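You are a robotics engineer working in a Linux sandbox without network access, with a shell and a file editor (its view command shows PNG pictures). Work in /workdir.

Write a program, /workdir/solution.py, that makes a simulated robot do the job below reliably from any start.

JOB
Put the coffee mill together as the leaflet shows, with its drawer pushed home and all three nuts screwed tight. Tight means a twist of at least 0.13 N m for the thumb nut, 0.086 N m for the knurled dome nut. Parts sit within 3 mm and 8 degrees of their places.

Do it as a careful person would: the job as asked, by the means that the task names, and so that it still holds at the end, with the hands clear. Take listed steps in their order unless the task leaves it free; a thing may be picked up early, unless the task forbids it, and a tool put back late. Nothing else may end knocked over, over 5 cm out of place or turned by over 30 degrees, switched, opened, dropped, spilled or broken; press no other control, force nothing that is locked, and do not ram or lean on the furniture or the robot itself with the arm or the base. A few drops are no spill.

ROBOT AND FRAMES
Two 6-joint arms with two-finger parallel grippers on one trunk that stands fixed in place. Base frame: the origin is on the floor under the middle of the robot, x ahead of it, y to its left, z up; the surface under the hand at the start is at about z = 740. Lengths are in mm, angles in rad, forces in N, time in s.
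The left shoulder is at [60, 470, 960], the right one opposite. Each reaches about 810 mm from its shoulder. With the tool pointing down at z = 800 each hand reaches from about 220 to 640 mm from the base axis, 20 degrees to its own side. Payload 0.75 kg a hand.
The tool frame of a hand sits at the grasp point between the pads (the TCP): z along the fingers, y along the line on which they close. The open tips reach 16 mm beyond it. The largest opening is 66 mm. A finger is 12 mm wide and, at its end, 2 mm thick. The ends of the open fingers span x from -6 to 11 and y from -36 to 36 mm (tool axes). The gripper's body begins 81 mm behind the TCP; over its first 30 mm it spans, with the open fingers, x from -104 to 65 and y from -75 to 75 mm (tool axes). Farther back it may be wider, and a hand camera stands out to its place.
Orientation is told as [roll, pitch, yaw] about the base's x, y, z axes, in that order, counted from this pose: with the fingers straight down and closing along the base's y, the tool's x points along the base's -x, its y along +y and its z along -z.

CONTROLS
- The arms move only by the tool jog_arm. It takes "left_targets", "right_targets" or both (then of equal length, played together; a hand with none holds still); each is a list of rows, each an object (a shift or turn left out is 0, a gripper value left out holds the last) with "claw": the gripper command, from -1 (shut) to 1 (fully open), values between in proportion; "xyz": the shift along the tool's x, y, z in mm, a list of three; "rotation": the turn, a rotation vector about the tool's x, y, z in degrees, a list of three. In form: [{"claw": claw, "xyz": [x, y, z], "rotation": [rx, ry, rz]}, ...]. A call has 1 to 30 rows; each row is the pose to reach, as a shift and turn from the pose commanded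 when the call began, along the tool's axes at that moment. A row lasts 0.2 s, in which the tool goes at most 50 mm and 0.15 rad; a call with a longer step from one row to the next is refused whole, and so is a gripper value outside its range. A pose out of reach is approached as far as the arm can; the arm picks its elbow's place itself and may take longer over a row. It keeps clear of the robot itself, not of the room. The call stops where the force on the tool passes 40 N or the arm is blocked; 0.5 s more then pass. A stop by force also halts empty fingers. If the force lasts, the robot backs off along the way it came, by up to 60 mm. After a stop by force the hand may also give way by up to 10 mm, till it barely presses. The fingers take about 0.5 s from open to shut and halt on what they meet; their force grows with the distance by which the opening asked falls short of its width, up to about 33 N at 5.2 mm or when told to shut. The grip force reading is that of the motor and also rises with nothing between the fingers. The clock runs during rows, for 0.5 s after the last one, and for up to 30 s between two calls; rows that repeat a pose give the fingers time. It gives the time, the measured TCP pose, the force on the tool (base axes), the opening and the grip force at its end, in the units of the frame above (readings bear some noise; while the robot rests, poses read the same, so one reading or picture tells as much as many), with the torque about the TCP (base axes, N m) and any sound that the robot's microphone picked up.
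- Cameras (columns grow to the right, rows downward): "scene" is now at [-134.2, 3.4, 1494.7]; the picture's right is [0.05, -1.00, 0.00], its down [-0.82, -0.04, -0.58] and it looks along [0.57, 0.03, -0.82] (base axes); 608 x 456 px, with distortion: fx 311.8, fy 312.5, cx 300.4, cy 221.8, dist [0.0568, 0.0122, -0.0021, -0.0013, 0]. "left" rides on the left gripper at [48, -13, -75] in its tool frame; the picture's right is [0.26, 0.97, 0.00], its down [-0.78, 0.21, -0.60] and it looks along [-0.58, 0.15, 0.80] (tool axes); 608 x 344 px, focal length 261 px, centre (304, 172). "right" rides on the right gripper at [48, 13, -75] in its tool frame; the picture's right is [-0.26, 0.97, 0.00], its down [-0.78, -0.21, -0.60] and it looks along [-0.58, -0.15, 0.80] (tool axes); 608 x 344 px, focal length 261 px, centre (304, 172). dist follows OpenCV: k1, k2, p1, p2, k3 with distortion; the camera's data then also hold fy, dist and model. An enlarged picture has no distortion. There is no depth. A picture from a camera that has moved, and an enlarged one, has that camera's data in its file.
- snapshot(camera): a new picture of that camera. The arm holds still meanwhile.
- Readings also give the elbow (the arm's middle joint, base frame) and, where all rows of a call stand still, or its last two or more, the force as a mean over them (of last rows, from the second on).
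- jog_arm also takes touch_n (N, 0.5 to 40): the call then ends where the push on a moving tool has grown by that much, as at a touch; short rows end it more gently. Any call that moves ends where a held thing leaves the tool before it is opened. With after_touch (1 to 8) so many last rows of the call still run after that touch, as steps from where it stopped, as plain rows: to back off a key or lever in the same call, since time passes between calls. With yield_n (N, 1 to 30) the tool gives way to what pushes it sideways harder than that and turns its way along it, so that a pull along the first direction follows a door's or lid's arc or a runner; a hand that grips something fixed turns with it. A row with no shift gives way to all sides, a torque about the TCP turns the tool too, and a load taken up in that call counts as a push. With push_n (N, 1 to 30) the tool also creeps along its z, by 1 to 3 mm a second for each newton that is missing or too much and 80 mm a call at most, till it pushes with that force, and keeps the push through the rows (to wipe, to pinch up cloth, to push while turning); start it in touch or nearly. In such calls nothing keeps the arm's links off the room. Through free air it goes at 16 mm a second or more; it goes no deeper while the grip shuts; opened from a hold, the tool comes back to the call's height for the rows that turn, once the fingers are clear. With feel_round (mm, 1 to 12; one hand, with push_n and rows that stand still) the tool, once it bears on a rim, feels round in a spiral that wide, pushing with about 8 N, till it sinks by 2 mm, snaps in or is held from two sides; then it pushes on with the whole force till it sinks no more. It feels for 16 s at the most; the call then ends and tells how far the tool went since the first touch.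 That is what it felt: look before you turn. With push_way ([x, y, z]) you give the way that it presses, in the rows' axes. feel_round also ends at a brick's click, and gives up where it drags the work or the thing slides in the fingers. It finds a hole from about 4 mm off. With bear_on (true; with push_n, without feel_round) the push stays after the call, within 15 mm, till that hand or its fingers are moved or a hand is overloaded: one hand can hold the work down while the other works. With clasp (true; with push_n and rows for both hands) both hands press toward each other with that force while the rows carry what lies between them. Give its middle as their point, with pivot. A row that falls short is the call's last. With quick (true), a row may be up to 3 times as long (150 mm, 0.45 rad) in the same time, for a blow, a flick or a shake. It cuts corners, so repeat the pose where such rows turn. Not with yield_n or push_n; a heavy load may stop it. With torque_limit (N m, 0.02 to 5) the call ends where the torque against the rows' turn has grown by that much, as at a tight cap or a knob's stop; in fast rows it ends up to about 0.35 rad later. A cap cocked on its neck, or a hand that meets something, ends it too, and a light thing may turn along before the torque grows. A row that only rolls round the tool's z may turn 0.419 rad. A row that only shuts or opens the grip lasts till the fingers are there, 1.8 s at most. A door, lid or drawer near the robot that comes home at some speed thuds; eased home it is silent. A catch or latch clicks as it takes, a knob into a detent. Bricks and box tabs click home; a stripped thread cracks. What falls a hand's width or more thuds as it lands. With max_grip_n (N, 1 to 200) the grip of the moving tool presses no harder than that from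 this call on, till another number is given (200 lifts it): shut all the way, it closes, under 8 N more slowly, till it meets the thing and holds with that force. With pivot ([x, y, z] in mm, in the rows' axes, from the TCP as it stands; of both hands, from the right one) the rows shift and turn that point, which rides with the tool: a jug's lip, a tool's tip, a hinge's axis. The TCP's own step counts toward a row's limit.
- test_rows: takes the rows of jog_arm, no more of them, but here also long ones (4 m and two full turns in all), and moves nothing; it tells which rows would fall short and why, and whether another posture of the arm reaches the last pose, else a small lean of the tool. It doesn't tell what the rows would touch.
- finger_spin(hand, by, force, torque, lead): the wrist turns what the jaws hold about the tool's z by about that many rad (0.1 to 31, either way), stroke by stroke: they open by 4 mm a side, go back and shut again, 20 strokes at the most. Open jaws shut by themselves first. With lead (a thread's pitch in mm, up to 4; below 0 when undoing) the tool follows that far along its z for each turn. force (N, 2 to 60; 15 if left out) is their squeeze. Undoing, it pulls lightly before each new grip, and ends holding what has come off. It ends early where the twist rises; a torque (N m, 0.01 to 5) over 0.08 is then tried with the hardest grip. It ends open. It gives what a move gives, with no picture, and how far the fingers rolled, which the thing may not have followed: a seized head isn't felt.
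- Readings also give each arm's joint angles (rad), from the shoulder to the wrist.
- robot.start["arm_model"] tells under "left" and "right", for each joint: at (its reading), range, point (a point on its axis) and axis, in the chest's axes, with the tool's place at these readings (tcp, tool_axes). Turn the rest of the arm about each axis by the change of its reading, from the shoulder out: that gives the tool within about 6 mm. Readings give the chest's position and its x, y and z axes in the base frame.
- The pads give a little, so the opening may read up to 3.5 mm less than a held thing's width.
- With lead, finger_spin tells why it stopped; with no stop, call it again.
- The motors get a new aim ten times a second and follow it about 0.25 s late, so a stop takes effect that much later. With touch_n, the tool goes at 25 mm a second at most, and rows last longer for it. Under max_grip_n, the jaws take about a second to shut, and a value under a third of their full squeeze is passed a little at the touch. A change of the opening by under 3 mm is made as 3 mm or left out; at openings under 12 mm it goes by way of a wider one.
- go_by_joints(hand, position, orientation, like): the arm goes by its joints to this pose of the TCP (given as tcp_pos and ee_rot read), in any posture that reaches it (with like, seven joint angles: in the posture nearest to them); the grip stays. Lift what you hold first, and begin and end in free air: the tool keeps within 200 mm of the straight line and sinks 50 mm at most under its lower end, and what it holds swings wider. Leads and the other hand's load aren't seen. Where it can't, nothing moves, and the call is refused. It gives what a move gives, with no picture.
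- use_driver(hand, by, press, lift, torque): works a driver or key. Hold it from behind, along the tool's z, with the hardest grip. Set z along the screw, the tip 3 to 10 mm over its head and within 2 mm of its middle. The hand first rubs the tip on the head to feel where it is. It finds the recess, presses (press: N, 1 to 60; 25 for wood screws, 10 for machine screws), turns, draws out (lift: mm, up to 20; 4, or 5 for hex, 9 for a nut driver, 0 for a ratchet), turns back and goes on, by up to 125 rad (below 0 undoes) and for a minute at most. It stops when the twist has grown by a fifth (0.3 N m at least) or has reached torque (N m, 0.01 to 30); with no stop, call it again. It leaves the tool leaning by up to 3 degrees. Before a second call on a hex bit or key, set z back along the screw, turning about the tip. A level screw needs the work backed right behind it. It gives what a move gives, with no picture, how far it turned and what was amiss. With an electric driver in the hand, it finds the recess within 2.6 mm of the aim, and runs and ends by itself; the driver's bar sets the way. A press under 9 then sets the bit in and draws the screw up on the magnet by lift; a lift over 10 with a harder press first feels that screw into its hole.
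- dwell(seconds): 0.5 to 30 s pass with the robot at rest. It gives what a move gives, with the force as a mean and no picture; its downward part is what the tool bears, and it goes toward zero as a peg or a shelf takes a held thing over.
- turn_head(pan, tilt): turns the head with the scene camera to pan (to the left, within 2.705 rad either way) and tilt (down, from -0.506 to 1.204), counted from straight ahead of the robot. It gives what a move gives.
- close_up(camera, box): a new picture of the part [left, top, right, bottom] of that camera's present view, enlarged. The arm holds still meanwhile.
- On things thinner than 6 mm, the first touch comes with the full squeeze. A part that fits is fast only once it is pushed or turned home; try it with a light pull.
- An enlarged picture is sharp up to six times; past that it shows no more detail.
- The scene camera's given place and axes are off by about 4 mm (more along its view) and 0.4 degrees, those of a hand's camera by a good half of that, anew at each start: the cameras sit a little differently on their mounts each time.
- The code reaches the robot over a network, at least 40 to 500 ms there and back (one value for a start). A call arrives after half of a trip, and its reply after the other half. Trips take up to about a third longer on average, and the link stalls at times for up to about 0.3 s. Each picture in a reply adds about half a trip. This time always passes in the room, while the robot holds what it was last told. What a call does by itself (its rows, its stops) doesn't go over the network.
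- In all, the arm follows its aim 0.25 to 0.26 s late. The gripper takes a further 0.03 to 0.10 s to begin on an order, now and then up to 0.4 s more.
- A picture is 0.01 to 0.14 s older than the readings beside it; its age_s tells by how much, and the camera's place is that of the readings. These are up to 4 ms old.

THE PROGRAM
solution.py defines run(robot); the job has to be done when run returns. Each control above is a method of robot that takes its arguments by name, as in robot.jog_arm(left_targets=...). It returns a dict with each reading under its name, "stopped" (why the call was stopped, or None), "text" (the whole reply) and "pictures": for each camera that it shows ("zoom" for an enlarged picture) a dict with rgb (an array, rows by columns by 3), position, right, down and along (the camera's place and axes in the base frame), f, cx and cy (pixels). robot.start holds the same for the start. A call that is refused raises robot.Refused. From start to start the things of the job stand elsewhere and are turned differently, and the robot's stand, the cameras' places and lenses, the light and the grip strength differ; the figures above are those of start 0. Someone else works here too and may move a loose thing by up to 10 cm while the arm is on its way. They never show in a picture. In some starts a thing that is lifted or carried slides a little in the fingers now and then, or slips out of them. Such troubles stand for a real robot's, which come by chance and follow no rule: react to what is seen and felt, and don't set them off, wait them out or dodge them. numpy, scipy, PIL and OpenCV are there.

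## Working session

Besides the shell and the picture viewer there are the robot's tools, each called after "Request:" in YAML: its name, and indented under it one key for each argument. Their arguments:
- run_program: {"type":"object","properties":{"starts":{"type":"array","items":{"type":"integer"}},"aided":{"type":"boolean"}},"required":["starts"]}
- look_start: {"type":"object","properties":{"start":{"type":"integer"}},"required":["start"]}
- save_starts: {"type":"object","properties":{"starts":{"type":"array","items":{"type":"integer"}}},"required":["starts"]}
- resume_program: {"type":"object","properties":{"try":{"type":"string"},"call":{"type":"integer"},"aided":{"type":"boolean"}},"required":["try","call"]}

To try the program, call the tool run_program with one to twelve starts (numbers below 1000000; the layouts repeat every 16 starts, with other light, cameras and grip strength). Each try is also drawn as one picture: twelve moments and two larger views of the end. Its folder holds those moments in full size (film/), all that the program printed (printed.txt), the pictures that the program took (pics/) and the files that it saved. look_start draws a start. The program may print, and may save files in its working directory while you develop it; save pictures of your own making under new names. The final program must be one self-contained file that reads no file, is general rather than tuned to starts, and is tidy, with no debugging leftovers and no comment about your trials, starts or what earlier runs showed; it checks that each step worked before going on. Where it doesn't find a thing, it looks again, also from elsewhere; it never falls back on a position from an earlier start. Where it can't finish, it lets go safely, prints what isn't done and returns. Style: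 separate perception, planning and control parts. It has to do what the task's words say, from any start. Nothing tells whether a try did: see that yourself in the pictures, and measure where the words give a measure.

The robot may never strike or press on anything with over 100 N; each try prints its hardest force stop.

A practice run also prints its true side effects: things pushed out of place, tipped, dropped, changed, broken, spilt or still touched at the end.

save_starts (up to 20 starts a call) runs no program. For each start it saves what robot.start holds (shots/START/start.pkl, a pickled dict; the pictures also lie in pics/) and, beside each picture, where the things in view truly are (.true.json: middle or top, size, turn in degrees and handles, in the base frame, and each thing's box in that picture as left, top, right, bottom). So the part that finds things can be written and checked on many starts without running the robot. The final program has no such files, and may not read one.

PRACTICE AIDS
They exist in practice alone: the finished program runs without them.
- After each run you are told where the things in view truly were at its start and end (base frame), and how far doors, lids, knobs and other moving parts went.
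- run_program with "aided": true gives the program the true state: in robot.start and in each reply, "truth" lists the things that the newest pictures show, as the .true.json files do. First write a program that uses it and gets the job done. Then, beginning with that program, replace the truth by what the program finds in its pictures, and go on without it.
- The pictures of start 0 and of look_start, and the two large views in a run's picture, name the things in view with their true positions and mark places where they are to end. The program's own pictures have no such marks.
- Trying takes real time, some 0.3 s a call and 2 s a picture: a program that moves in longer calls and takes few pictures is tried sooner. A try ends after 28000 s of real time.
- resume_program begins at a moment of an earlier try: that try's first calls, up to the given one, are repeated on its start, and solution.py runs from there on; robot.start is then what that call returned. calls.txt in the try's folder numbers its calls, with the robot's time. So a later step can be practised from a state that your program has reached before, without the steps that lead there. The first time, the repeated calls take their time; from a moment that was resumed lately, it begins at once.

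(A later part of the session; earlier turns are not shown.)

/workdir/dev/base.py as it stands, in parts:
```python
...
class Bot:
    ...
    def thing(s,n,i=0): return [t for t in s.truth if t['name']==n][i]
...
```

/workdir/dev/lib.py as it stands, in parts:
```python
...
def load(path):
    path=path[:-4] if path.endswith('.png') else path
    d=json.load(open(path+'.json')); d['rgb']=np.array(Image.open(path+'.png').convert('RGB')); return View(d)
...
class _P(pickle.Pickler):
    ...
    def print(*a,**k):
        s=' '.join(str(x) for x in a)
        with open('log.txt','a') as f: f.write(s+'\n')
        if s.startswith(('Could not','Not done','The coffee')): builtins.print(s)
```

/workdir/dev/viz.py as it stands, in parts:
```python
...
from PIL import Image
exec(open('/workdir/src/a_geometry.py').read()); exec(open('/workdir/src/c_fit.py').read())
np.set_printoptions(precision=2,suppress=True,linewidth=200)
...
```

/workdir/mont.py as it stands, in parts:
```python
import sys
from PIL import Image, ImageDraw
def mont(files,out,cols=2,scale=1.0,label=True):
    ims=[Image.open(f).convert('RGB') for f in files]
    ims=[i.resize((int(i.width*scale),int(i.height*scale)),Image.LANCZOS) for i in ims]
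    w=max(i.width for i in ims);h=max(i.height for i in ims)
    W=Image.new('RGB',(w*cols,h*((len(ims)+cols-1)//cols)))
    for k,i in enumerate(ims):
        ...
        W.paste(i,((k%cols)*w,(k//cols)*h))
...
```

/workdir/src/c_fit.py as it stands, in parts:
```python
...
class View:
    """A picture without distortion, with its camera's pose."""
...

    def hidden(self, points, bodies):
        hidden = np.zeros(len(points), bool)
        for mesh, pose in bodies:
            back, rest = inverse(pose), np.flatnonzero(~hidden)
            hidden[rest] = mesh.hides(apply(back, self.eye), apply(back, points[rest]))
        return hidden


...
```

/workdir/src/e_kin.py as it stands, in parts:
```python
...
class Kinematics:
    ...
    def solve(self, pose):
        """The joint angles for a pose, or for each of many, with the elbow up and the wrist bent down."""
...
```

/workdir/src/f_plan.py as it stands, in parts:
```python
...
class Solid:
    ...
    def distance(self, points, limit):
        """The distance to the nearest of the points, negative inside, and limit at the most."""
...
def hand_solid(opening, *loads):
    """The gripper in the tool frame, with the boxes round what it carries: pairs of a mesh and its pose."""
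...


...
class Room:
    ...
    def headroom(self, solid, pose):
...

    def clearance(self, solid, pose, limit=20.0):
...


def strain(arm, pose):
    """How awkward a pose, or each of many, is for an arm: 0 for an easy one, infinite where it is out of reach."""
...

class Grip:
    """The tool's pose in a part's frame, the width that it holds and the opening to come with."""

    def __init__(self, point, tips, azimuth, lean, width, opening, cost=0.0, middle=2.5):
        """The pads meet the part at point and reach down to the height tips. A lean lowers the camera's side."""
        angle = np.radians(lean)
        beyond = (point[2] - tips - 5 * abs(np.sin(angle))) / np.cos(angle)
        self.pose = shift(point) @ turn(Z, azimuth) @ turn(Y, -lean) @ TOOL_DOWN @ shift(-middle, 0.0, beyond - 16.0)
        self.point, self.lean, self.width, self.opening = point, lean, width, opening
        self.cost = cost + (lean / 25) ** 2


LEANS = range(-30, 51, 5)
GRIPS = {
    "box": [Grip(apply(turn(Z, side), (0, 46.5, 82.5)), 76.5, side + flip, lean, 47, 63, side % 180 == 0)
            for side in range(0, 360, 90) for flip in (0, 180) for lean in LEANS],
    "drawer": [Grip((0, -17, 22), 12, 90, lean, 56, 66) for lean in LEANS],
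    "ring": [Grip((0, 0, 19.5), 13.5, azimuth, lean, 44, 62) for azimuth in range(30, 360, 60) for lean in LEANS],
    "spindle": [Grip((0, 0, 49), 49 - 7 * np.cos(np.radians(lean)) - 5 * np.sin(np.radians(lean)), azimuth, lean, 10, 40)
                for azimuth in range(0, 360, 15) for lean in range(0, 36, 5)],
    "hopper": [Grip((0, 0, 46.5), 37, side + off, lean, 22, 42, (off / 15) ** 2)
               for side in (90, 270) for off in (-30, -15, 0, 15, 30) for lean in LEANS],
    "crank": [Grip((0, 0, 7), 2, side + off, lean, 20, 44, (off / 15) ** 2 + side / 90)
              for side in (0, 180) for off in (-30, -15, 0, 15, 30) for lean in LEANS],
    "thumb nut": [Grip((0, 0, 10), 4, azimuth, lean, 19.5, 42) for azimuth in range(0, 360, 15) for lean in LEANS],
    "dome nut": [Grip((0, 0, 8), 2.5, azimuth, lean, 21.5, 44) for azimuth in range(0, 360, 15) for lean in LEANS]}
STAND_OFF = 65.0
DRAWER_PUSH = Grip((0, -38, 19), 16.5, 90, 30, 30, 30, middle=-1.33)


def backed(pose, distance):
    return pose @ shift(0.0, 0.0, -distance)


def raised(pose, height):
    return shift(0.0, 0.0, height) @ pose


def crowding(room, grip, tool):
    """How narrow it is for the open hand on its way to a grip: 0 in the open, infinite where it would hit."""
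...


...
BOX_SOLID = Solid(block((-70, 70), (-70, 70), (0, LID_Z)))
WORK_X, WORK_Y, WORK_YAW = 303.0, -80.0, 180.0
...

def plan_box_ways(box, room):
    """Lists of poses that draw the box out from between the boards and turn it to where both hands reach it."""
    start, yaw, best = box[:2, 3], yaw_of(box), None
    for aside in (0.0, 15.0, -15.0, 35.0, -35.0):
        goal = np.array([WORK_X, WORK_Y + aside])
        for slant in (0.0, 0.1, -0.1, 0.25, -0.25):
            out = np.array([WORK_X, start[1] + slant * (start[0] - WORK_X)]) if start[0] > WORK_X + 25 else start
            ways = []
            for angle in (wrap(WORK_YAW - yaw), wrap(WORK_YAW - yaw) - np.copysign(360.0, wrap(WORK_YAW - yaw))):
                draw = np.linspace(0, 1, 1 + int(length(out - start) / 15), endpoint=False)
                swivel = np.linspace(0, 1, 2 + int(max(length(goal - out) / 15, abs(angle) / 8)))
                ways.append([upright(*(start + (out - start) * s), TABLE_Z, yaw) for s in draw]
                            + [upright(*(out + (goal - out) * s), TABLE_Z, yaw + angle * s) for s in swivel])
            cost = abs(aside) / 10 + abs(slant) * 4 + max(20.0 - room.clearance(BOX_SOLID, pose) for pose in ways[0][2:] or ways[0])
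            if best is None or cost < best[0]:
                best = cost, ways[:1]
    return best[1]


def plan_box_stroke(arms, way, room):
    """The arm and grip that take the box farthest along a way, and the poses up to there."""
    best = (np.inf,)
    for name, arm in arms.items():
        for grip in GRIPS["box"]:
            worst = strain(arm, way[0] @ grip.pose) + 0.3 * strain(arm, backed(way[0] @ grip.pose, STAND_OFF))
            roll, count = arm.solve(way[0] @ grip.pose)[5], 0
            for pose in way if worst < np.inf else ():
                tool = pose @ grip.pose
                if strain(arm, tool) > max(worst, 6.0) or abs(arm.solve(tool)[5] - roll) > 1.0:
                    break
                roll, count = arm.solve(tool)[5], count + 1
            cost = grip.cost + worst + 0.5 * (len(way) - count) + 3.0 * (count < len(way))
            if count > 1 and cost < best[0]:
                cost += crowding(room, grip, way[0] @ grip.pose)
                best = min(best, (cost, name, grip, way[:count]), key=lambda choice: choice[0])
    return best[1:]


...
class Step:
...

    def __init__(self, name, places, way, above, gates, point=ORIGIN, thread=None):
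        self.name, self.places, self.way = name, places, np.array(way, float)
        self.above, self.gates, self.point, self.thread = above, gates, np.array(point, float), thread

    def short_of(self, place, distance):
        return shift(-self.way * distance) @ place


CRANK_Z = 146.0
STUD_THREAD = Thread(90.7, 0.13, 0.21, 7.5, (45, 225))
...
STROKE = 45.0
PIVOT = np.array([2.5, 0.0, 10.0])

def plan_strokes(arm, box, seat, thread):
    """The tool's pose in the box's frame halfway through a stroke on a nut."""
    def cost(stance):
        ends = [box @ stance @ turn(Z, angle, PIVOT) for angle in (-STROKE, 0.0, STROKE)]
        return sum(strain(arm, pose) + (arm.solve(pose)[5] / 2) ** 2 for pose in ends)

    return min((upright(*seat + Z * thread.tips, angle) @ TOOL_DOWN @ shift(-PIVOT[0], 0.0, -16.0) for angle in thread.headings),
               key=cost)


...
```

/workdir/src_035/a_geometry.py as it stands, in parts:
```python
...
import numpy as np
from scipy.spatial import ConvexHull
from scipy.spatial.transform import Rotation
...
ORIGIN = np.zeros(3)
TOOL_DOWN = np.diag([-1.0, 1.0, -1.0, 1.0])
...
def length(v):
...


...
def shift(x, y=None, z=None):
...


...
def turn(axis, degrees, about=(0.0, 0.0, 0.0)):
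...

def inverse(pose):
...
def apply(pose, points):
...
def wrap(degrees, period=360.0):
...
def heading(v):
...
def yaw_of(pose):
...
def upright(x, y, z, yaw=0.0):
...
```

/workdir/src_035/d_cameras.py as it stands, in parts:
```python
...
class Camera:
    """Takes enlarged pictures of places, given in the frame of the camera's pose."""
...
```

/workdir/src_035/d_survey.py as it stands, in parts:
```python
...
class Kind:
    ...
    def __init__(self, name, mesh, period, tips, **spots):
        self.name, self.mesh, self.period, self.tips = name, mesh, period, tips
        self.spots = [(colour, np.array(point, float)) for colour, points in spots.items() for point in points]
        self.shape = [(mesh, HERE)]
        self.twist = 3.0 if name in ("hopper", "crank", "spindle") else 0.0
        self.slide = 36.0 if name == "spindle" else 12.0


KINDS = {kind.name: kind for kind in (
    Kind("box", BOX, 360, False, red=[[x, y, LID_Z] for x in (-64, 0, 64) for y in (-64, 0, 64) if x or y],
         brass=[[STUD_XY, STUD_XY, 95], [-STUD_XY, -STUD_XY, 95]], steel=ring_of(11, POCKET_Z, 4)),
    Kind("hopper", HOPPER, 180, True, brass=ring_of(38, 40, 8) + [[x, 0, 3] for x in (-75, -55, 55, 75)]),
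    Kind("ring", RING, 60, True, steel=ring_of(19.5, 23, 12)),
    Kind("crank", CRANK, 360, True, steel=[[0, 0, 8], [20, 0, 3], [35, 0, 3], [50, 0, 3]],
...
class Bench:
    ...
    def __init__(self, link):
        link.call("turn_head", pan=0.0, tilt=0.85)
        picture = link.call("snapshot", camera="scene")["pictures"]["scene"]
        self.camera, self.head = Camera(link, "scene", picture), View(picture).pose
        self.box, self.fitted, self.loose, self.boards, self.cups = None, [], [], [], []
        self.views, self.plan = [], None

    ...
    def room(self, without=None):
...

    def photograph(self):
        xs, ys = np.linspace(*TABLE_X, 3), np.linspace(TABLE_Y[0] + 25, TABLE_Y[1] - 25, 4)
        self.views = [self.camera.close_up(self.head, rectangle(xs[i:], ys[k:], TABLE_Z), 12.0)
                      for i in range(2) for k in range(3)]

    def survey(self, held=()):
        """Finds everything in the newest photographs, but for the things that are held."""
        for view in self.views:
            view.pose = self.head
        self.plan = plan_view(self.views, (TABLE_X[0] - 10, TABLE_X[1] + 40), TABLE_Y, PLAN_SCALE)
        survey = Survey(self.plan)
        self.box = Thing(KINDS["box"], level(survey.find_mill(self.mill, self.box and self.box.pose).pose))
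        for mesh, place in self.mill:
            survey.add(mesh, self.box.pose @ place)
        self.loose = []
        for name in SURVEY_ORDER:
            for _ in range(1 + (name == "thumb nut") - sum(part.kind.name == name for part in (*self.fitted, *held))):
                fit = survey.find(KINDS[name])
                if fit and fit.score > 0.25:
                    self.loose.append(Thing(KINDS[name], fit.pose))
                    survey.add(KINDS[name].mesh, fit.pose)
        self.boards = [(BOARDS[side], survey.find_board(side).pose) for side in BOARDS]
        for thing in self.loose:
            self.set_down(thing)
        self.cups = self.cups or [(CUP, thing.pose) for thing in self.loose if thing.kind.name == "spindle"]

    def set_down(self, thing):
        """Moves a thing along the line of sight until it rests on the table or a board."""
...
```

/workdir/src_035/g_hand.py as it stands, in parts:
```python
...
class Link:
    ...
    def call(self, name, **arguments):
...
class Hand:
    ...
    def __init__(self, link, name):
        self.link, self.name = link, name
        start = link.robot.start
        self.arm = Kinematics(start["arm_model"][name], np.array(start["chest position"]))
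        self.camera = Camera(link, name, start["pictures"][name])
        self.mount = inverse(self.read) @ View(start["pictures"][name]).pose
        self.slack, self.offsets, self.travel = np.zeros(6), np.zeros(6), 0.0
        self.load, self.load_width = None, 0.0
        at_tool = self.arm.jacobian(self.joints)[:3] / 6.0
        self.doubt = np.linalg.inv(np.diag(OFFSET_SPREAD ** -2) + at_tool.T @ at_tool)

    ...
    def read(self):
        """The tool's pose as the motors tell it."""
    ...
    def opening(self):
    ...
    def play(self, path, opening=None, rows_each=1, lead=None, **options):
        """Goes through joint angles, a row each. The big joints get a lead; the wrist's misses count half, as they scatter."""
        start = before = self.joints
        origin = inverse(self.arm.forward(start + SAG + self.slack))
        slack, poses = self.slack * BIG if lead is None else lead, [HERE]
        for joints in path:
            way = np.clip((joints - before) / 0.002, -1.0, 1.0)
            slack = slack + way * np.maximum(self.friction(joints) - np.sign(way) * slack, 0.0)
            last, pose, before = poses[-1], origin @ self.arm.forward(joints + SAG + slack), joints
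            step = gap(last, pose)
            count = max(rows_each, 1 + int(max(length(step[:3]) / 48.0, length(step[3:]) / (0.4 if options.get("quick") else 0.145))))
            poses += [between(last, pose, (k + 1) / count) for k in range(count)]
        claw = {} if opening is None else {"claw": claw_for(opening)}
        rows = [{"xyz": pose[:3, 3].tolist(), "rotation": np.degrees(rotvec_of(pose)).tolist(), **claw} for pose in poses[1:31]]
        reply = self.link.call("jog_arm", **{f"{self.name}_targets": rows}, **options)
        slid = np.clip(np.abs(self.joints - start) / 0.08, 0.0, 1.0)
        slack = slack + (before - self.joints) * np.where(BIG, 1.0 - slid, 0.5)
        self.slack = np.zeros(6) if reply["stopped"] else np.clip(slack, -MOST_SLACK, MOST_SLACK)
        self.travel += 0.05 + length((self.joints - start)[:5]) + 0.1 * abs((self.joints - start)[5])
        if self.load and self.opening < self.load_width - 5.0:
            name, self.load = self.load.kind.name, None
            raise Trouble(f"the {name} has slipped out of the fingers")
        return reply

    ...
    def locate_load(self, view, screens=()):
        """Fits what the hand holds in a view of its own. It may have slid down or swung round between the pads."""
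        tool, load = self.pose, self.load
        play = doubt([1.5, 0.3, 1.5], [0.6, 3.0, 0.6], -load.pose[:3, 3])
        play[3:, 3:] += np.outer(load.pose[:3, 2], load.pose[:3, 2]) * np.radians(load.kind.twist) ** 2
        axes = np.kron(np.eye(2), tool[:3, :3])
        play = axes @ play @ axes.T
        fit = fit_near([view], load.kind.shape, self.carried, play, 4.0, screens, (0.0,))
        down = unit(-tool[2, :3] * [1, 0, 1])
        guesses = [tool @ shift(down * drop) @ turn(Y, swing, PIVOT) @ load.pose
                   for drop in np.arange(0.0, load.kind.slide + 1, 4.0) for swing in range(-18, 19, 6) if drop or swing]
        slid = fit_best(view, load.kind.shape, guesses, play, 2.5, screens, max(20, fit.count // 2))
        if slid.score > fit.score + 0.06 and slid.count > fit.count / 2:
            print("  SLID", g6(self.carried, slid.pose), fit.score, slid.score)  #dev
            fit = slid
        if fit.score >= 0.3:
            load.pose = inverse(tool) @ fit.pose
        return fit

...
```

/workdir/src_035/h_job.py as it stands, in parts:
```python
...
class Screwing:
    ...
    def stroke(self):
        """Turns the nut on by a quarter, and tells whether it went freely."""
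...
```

```bash
cd /workdir; python3 mont.py pics/m.png 2 1 runs/035_start7/fits/051.png runs/035_start7/fits/054.png runs/035_start7/fits/056.png runs/035_start9/fits/050.png; grep -h "box 0" runs/035_start{6,7,9,11}/log.txt | awk '{print $3,$4}' | sort | head -20 | tr '\n' ';'
```

```text
0.33 n52;0.48 n371;0.48 n372;0.48 n54;0.49 n240;0.49 n265;0.49 n453;0.51 n182;0.52 n195;0.52 n259;0.52 n265;0.52 n390;0.52 n459;0.52 n66;0.53 n195;0.53 n199;0.53 n243;0.53 n248;0.53 n251;0.53 n273;
```

View /workdir/pics/m.png

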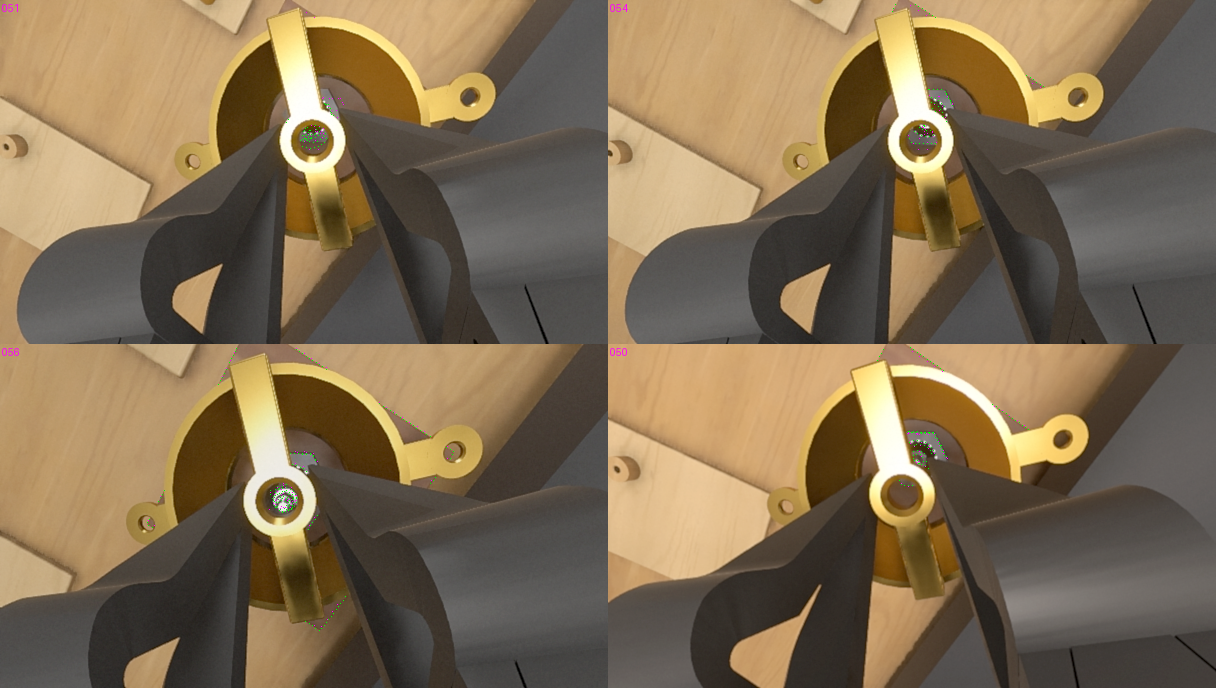

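```bash
cd /workdir; cat runs/0{1,2,3}*/log.txt runs/0{1,2,3}*/printed.txt 2>/dev/null | grep "CHECK" | sort | cut -c1-90 | uniq | head -60; grep -h "^  drawer" runs/*/log.txt runs/*/printed.txt; grep -h -A12 "held" runs/035_start6/log.txt | grep -A8 "12\] drawer" | cut -c1-100
```

```text
  CHECK crank [ 0.14 -0.38  0.05  4.84  3.95 -1.85]
  CHECK crank [-0.12 -0.12  1.07  6.45  3.2   0.41]
  CHECK crank [-0.13 -0.34 -0.02  7.31  0.28  0.02]
  CHECK crank [-2.34  2.02 -1.22  2.38  2.64 -0.29]
  CHECK crank [0.01 0.05 1.12 5.24 5.59 0.73]
  CHECK dome nut [ 0.01 -0.15  0.54 -0.52 -0.11  0.07]
  CHECK dome nut [ 0.12 -0.24  0.86  0.68 -0.44 -0.04]
  CHECK dome nut [-0.26  0.19  1.85 -0.46  0.64  0.08]
  CHECK dome nut [-0.49  1.    0.56  0.27  0.64 -0.05]
  CHECK drawer [ 0.13 -0.03  0.25 -0.08 -0.07 -0.03]
  CHECK drawer [-0.19 -0.29  0.33 -0.22 -0.2  -0.23]
  CHECK drawer [-0.21 -0.04  0.18 -0.15 -0.11 -0.19]
  CHECK drawer [-0.28  0.57  0.15 -0.05 -0.15 -0.2 ]
  CHECK hopper [ 0.47  0.73  0.29  0.43 -0.26  0.16]
  CHECK hopper [ 0.99 -0.21  0.6   0.15  0.02 -0.09]
  CHECK hopper [-0.17  0.82  0.22  0.32  0.11  0.15]
  CHECK hopper [-0.51  0.37  0.22  0.48  0.1  -0.12]
  CHECK ring [-0.01  0.36  0.88 -0.03 -0.04 -0.03]
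  CHECK ring [-0.23 -0.27  0.77  0.14  0.01  0.43]
  CHECK ring [-0.28  0.37  0.62 -0.06  0.24 -0.32]
  CHECK ring [-0.32  0.11  0.68  0.    0.1   0.21]
  CHECK spindle [ 0.11  0.18 -0.57 -0.08  0.28  0.14]
  CHECK spindle [ 0.24  0.02 -0.34  0.11  0.25  0.29]
  CHECK spindle [ 0.61  0.38 -0.76 -0.17  0.31  0.53]
  CHECK spindle [-0.37 -0.03 -0.5   0.21  0.19  0.05]
  CHECK thumb nut [ 0.12  0.83  0.73  0.27 -0.06  0.07]
  CHECK thumb nut [ 0.62 -0.33  0.71 -0.26  0.98  0.09]
  CHECK thumb nut [ 0.68 -0.59  0.22  0.21 -0.03  0.06]
  CHECK thumb nut [-0.38 -0.41  0.14  0.16  0.48 -0.01]
  CHECK thumb nut [-0.41 -0.31 -0.34  0.03 -0.14 -0.1 ]
  CHECK thumb nut [-0.54 -0.44  0.28  0.6   0.45  0.  ]
  CHECK thumb nut [-0.59 -0.56  0.26  0.18 -0.18  0.06]
  CHECK thumb nut [-0.68  0.57 -0.24  0.11 -0.42 -0.05]
  CHECK thumb nut [-0.68 -0.42 -0.77 -0.1   0.13  0.08]
  CHECK thumb nut [-0.76  0.13 -0.43  0.14  0.21 -0.06]
  CHECK thumb nut [-0.77  0.24 -0.51  0.26 -0.15 -0.09]
  drawer [  0.61 -48.69   0.32  -0.37   0.03  -0.36] [-4.8 10.   2.7]
  drawer [ -0.92 -48.73   0.49  -0.28  -0.13  -1.1 ] [-4.3  8.7  5.2]
  drawer [  0.45 -48.33   0.13   0.31  -0.47  -0.66] [-3.7 11.3  4.8]
  drawer [ -0.64 -48.14   0.52  -0.41  -0.23  -0.13] [-4.8 10.   4.1]
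  drawer [   1.7  -104.05    1.79   -1.19    0.24    0.02]
  drawer [  0.02 -92.9    1.72  -0.3    0.26   0.14]
  drawer [  0.21 -79.94   1.66   0.16   0.07  -0.26] [-5.   7.8  1.7]
  drawer [  0.2  -48.49   0.72   0.02  -0.18  -0.08] [-4.   7.8  3.1]
  drawer [  0.99 -49.28   0.35  -0.31  -0.22  -0.06] [-4.   7.8  3.1]
  drawer [ -0.54 -49.27   0.39  -0.47  -0.04  -0.95] [-3.8 10.9  6.4]
  drawer [ -0.71 -49.17   0.39  -0.56   0.02  -0.72] [-5.3 10.4  4.2]
  [12] drawer 0.63 n436 [-0.1  0.1  0.  -0.   0.  -0. ]
  [13] box 0.61 n319 [-1.6 -0.3  0.1 -0.1  0.1  0.1]
  feed 106.0 [  1.7 106.1] [-5.2  7.6  2.1]
  feed 101.0 [  1.1 101.1] [-4.8  7.2  3. ]
  [14] drawer 0.64 n437 [-0.  0.  0.  0.  0.  0.]
  [15] box 0.58 n312 [ 0.1 -0.1 -0.6 -0.1  0.   0.1]
  feed 97.0 [ 2.  96.7] [-4.4  7.2  2.1]
  feed 94.0 [ 0.8 93.7] [-3.5  7.2  2.7]
  feed 92.0 [ 0.9 91.6] [-3.8  9.   4.6]
```

```bash
cd /workdir; python3 - <<'E'
def sub(p, a, b, new, incl=False):
    s=open(p).read(); i=s.index(a); j=len(s) if b is None else s.index(b,i)
    open(p,'w').write(s[:i]+new+s[j:])
def rep(p,a,b):
    s=open(p).read(); assert s.count(a)==1,(p,a,s.count(a)); open(p,'w').write(s.replace(a,b))
p='src/f_plan.py'
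sub(p,"class Grip:","STAND_OFF = 65.0",'''class Grip:
    """The tool's pose in a part's frame, the width that it holds and the opening to come with."""

    def __init__(self, point, tips, azimuth, lean, width, opening, cost=0.0, middle=2.5):
        """The pads meet the part at point and reach down to the height tips. A lean lowers the camera's side."""
        angle = np.radians(lean)
        beyond = (point[2] - tips - 5 * abs(np.sin(angle))) / np.cos(angle)
        self.pose = shift(point) @ turn(Z, azimuth) @ turn(Y, -lean) @ TOOL_DOWN @ shift(-middle, 0.0, beyond - 16.0)
        self.point, self.width, self.opening = point, width, opening
        self.cost = cost + (lean / 25) ** 2

    def holds(self, opening):
        """Whether the part is between fingers that have shut to this opening."""
        return max(self.width - 4.0, self.width / 2) < opening < self.width + 2.0


LEANS = range(-30, 51, 5)
GRIPS = {
    "box": [Grip(apply(turn(Z, side), (0, 46.5, 82.5)), 76.5, side + flip, lean, 47, 63, side % 180 == 0)
            for side in range(0, 360, 90) for flip in (0, 180) for lean in LEANS],
    "drawer": [Grip((0, -17, 22), 12, 90, lean, 56, 66) for lean in LEANS],
    "ring": [Grip((0, 0, 19.5), 13.5, azimuth, lean, 44, 62) for azimuth in range(30, 360, 60) for lean in LEANS],
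    "spindle": [Grip((0, 0, 49), 49 - 7 * np.cos(np.radians(lean)) - 5 * np.sin(np.radians(lean)), azimuth, lean, 10, 40)
                for azimuth in range(0, 360, 15) for lean in range(0, 36, 5)],
    "hopper": [Grip((0, 0, 46.5), 37, side + off, lean, 22, 42, (off / 15) ** 2)
               for side in (90, 270) for off in (-30, -15, 0, 15, 30) for lean in LEANS],
    "crank": [Grip((0, 0, 7), 2, side + off, lean, 20, 44, (off / 15) ** 2 + side / 90)
              for side in (0, 180) for off in (-30, -15, 0, 15, 30) for lean in LEANS],
    "thumb nut": [Grip((0, 0, 10), 4, azimuth, lean, 19.5, 42) for azimuth in range(0, 360, 15) for lean in LEANS],
    "dome nut": [Grip((0, 0, 8), 2.5, azimuth, lean, 21.5, 44) for azimuth in range(0, 360, 15) for lean in LEANS]}
SPARE_GRIPS = {
    "drawer": [Grip((0, y, 22), 12, azimuth, lean, 56, 66) for y in (-17, 10, 37) for azimuth in (90, 270) for lean in LEANS]
    + [Grip((*point, 25), 18, azimuth + flip, lean, 3.8, 24, 1.5) for point, azimuth in (((0, 55), 0), ((26, 12), 90), ((-26, 12), 90))
       for flip in (0, 180) for lean in range(-30, 36, 5)],
    "crank": [Grip((80, 0, 25), 16, azimuth, lean, 23.5, 44, 1.0) for azimuth in range(0, 360, 30) for lean in LEANS]}
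''')
sub(p,"def plan_box_ways(box, room):","def plan_box_stroke",'''def plan_box_way(box, room):
    """The poses that draw the box out from between the boards and turn it to where both hands reach it."""
    start, yaw, best = box[:2, 3], yaw_of(box), (np.inf, None)
    angle = wrap(WORK_YAW - yaw)
    for aside in (0.0, 15.0, -15.0, 35.0, -35.0, 55.0):
        goal = np.array([WORK_X, WORK_Y + aside])
        narrow = (45.0 - room.clearance(BOX_SOLID, upright(*goal, TABLE_Z, WORK_YAW), 45.0)) / 6
        for slant in (0.0, 0.1, -0.1, 0.25, -0.25):
            out = np.array([WORK_X, start[1] + slant * (start[0] - WORK_X)]) if start[0] > WORK_X + 25 else start
            draw = np.linspace(0, 1, 1 + int(length(out - start) / 15), endpoint=False)
            swivel = np.linspace(0, 1, 2 + int(max(length(goal - out) / 15, abs(angle) / 8)))
            way = ([upright(*(start + (out - start) * s), TABLE_Z, yaw) for s in draw]
                   + [upright(*(out + (goal - out) * s), TABLE_Z, yaw + angle * s) for s in swivel])
            cost = narrow + abs(aside) / 10 + abs(slant) * 4 + max(20.0 - room.clearance(BOX_SOLID, pose) for pose in way[2:] or way)
            best = min(best, (cost, way), key=lambda choice: choice[0])
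    return best[1]


''')
rep(p,'''    best = (np.inf,)
    for name, arm in arms.items():
        for grip in GRIPS["box"]:
            worst = strain(arm, way[0] @ grip.pose) + 0.3 * strain(arm, backed(way[0] @ grip.pose, STAND_OFF))
            roll, count = arm.solve(way[0] @ grip.pose)[5], 0
            for pose in way if worst < np.inf else ():
                tool = pose @ grip.pose
                if strain(arm, tool) > max(worst, 6.0) or abs(arm.solve(tool)[5] - roll) > 1.0:
                    break
                roll, count = arm.solve(tool)[5], count + 1
            cost''','''    best = (np.inf, None, None, None)
    for name, arm in arms.items():
        for grip in GRIPS["box"]:
            tools = np.array(way) @ grip.pose
            worst = strain(arm, tools[0]) + 0.3 * strain(arm, backed(tools[0], STAND_OFF))
            jumps = np.abs(np.diff(arm.solve(tools)[:, 5])) > 1.0
            count = np.argmax(np.r_[False, jumps | (strain(arm, tools[1:]) > max(worst, 6.0)), True])
            cost''')
sub(p,"def plan_strokes(arm, box, seat, thread):",None,'''def plan_strokes(arms, box, seat, thread):
    """The arm that turns a nut, and its tool's pose in the box's frame halfway through a stroke."""
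    def cost(choice):
        arm, ends = arms[choice[0]], np.array([box @ choice[1] @ turn(Z, angle, PIVOT) for angle in (-STROKE, 0.0, STROKE)])
        return (strain(arm, ends) + (arm.solve(ends)[:, 5] / 2) ** 2).sum() + 2.0 * (choice[0] == "left")

    stances = [upright(*seat + Z * thread.tips, angle) @ TOOL_DOWN @ shift(-PIVOT[0], 0.0, -16.0) for angle in thread.headings]
    return min(product(arms, stances), key=cost)


def plan_place(arm, held, goals, room, opening, onward=0.0):
    """The cost and the number of the goal at which a part that is held so is best put down."""
    solid, best, tools = hand_solid(opening), (np.inf, 0), np.array(goals) @ inverse(held)
    costs = onward + strain(arm, tools) + 0.5 * strain(arm, raised(tools, 40.0)) + (arm.solve(tools)[:, 5] / 2) ** 2
    for number in np.argsort(costs):
        if costs[number] >= best[0]:
            break
        gap_left = room.clearance(solid, tools[number], 10.0) if room.headroom(solid, tools[number]) > -4.0 else -np.inf
        if gap_left > -2.5:
            best = min(best, (costs[number] + ((10.0 - gap_left) / 4) ** 2, number))
    return best


def grip_costs(arm, poses, grips):
    """How awkward it is for an arm to take a part at each of some poses by each of some grips."""
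    own = np.array([grip.pose for grip in grips])
    return (np.array([strain(arm, pose @ own) + 0.3 * strain(arm, backed(pose @ own, STAND_OFF)) for pose in poses])
            + [grip.cost for grip in grips])


def plan_pick(arms, thing, grips, goals, room, onward=0.0):
    """The cost, arm and grip with which a part is best taken to one of some goals."""
    choices = [(cost, name, grip) for name, arm in arms.items()
               for cost, grip in zip(grip_costs(arm, [thing.pose], grips)[0], grips)]
    best = (np.inf, None, None)
    for cost, name, grip in sorted(choices, key=lambda choice: choice[0]):
        if cost + np.min(onward) >= best[0]:
            break
        cost += crowding(room, grip, thing.pose @ grip.pose)
        if cost < best[0]:
            cost += plan_place(arms[name], inverse(grip.pose), goals, room, grip.width, onward)[0]
            best = min(best, (cost, name, grip), key=lambda choice: choice[0])
    return best


REGRIP = 10.0
REST_SPOTS = ((330.0, 240.0), (290.0, 90.0), (320.0, -270.0))


def plan_rests(arms, kind, goals, room):
    """Poses on the free table in which a part can be put down to be taken anew, and the cost from each on to a goal."""
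    taken = cKDTree(np.concatenate([room.points, *(apply(pose, mesh.skin) for mesh, pose in room.boards)])[:, :2])
    grid = np.array(list(product(np.arange(280.0, 381.0, 10.0), np.arange(-380.0, 381.0, 10.0))))
    lack = np.maximum(kind.mesh.radius + 25.0 - taken.query(grid)[0], 0.0)
    spots = [grid[np.argmin(np.linalg.norm(grid - spot, axis=1) + 20.0 * lack)] for spot in REST_SPOTS]
    rests = [upright(*spot, TABLE_Z, yaw) @ shift(-apply(stance, kind.mesh.middle) * [1, 1, 0]) @ stance
             for spot in spots for stance in kind.stances for yaw in range(0, 360, 15)]
    grips = GRIPS[kind.name] + SPARE_GRIPS.get(kind.name, [])
    holds = np.array([grip_costs(arm, rests, grips) for arm in arms.values()])
    onward = np.array([grip_costs(arm, goals, grips).min(0) for arm in arms.values()])
    onward[:, len(GRIPS[kind.name]):] = np.inf
    for _ in range(2):
        costs = REGRIP + (holds + onward[:, None]).min((0, 2))
        onward = np.minimum(onward, (holds + costs[:, None]).min(1))
    return rests, costs
''')
rep(p,'''    def __init__(self, name, places, way, above, gates, point=ORIGIN, thread=None):
        self.name, self.places, self.way = name, places, np.array(way, float)
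        self.above, self.gates, self.point, self.thread = above, gates, np.array(point, float), thread
''','''    def __init__(self, name, places, way, above, gates, point=ORIGIN, thread=None):
        self.name, self.places, self.way = name, places, np.array(way, float)
        self.above, self.gates, self.point, self.thread = above, gates, np.array(point, float), thread

    def miss(self, place, pose):
        """How far a part is beside its way to a place, and how far short of that place."""
        miss = apply(pose, self.point) - apply(place, self.point)
        return length(miss - self.way * (miss @ self.way)), float(-miss @ self.way)
''')
rep('src/a_geometry.py',"import ConvexHull","import ConvexHull, cKDTree")

p='src/d_survey.py'
rep(p,'''        self.slide = 36.0 if name == "spindle" else 12.0
''','''        self.slide = 36.0 if name == "spindle" else 12.0
        self.least = 0.18 if name == "dome nut" else 0.33
        self.stances = [HERE]
''')
rep(p,'''        link.call("turn_head", pan=0.0, tilt=0.85)
        picture = link.call("snapshot", camera="scene")["pictures"]["scene"]
        self.camera, self.head = Camera(link, "scene", picture), View(picture).pose
''','''        self.link, self.camera, self.head = link, Camera(link, "scene", link.robot.start["pictures"]["scene"]), None
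''')
rep(p,'''    def photograph(self):
''','''    def photograph(self):
        if self.head is None:
            self.link.call("turn_head", pan=0.0, tilt=0.85)
            self.head = View(self.link.call("snapshot", camera="scene")["pictures"]["scene"]).pose
''')
rep(p,'''        self.cups = self.cups or [(CUP, thing.pose) for thing in self.loose if thing.kind.name == "spindle"]
''','''        self.cups = self.cups or [(CUP, thing.pose) for thing in self.loose if thing.kind.name == "spindle"]
        self.plan.forget()
''')
rep('src/c_fit.py','''    def hidden(self, points, bodies):
''','''    def forget(self):
        """Frees what has been worked out from the picture."""
        self._slopes = {}
        self.__dict__.pop("edge_map", None)

    def hidden(self, points, bodies):
''')

p='src/g_hand.py'
rep(p,"self.load, self.load_width = None, 0.0","self.load, self.hold = None, None")
rep(p,"if self.load and self.opening < self.load_width - 5.0:","if self.load and self.opening < max(self.hold.width - 6.0, self.hold.width / 3):")
rep(p,"if fit.score >= 0.3:\n            load.pose","if fit.score >= load.kind.least:\n            load.pose")
E
cat > dev/owngrips.py <<'E'
exec(open('/workdir/dev/lib.py').read())
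for title,G in (('main',GRIPS),('spare',SPARE_GRIPS)):
  for name,grips in G.items():
    if name=='box': continue
    sk=KINDS[name].mesh.skin; bad=[]
    for g in grips:
        s=hand_solid(g.opening); d=min(s.distance(apply(inverse(backed(g.pose,b)),sk).astype(np.float32),8) for b in (0,10,20,40))
        s=hand_solid(g.width+2); d2=s.distance(apply(inverse(g.pose),sk).astype(np.float32),8)
        if d<2 or d2<0.3: bad.append((np.round(g.point).tolist(),round(heading(g.pose[:3,1])-90),round(np.degrees(np.arcsin(-g.pose[2,0]))),round(d,1),round(d2,1)))
    print(title,name,len(grips),len(bad),bad[:30])
E
python3 dev/owngrips.py
```

```text
main drawer 17 0 []
main ring 102 0 []
main spindle 192 0 []
main hopper 170 24 [([0.0, 0.0, 46.0], 60, -20, 5.9, 0.3), ([0.0, 0.0, 46.0], 60, 20, 5.9, 0.3), ([0.0, 0.0, 46.0], 60, 35, 4.6, -0.2), ([0.0, 0.0, 46.0], 60, 40, 4.4, -1.1), ([0.0, 0.0, 46.0], 60, 45, 3.3, -1.0), ([0.0, 0.0, 46.0], 60, 50, 2.0, -2.4), ([0.0, 0.0, 46.0], -240, -20, 5.9, 0.3), ([0.0, 0.0, 46.0], -240, 20, 5.9, 0.3), ([0.0, 0.0, 46.0], -240, 35, 4.6, -0.2), ([0.0, 0.0, 46.0], -240, 40, 4.4, -1.1), ([0.0, 0.0, 46.0], -240, 45, 3.3, -1.0), ([0.0, 0.0, 46.0], -240, 50, 2.0, -2.4), ([0.0, 0.0, 46.0], -120, -20, 5.9, 0.3), ([0.0, 0.0, 46.0], -120, 20, 5.9, 0.3), ([0.0, 0.0, 46.0], -120, 35, 4.6, -0.2), ([0.0, 0.0, 46.0], -120, 40, 4.4, -1.1), ([0.0, 0.0, 46.0], -120, 45, 3.3, -1.0), ([0.0, 0.0, 46.0], -120, 50, 2.0, -2.4), ([0.0, 0.0, 46.0], -60, -20, 5.9, 0.3), ([0.0, 0.0, 46.0], -60, 20, 5.9, 0.3), ([0.0, 0.0, 46.0], -60, 35, 4.6, -0.2), ([0.0, 0.0, 46.0], -60, 40, 4.4, -1.1), ([0.0, 0.0, 46.0], -60, 45, 3.3, -1.0), ([0.0, 0.0, 46.0], -60, 50, 2.0, -2.4)]
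main crank 170 8 [([0, 0, 7], -210, 50, -2.2, -2.0), ([0, 0, 7], -195, 45, 1.1, 1.1), ([0, 0, 7], -195, 50, -1.8, -1.8), ([0, 0, 7], -180, 45, -0.8, -0.8), ([0, 0, 7], -180, 50, -3.9, -3.9), ([0, 0, 7], -165, 45, 1.1, 1.1), ([0, 0, 7], -165, 50, -1.8, -1.8), ([0, 0, 7], -150, 50, -2.2, -2.0)]
main thumb nut 408 0 []
main dome nut 408 0 []
spare drawer 186 1 [([0, 37, 22], 90, 50, 0.5, 0.5)]
spare crank 204 0 []
```

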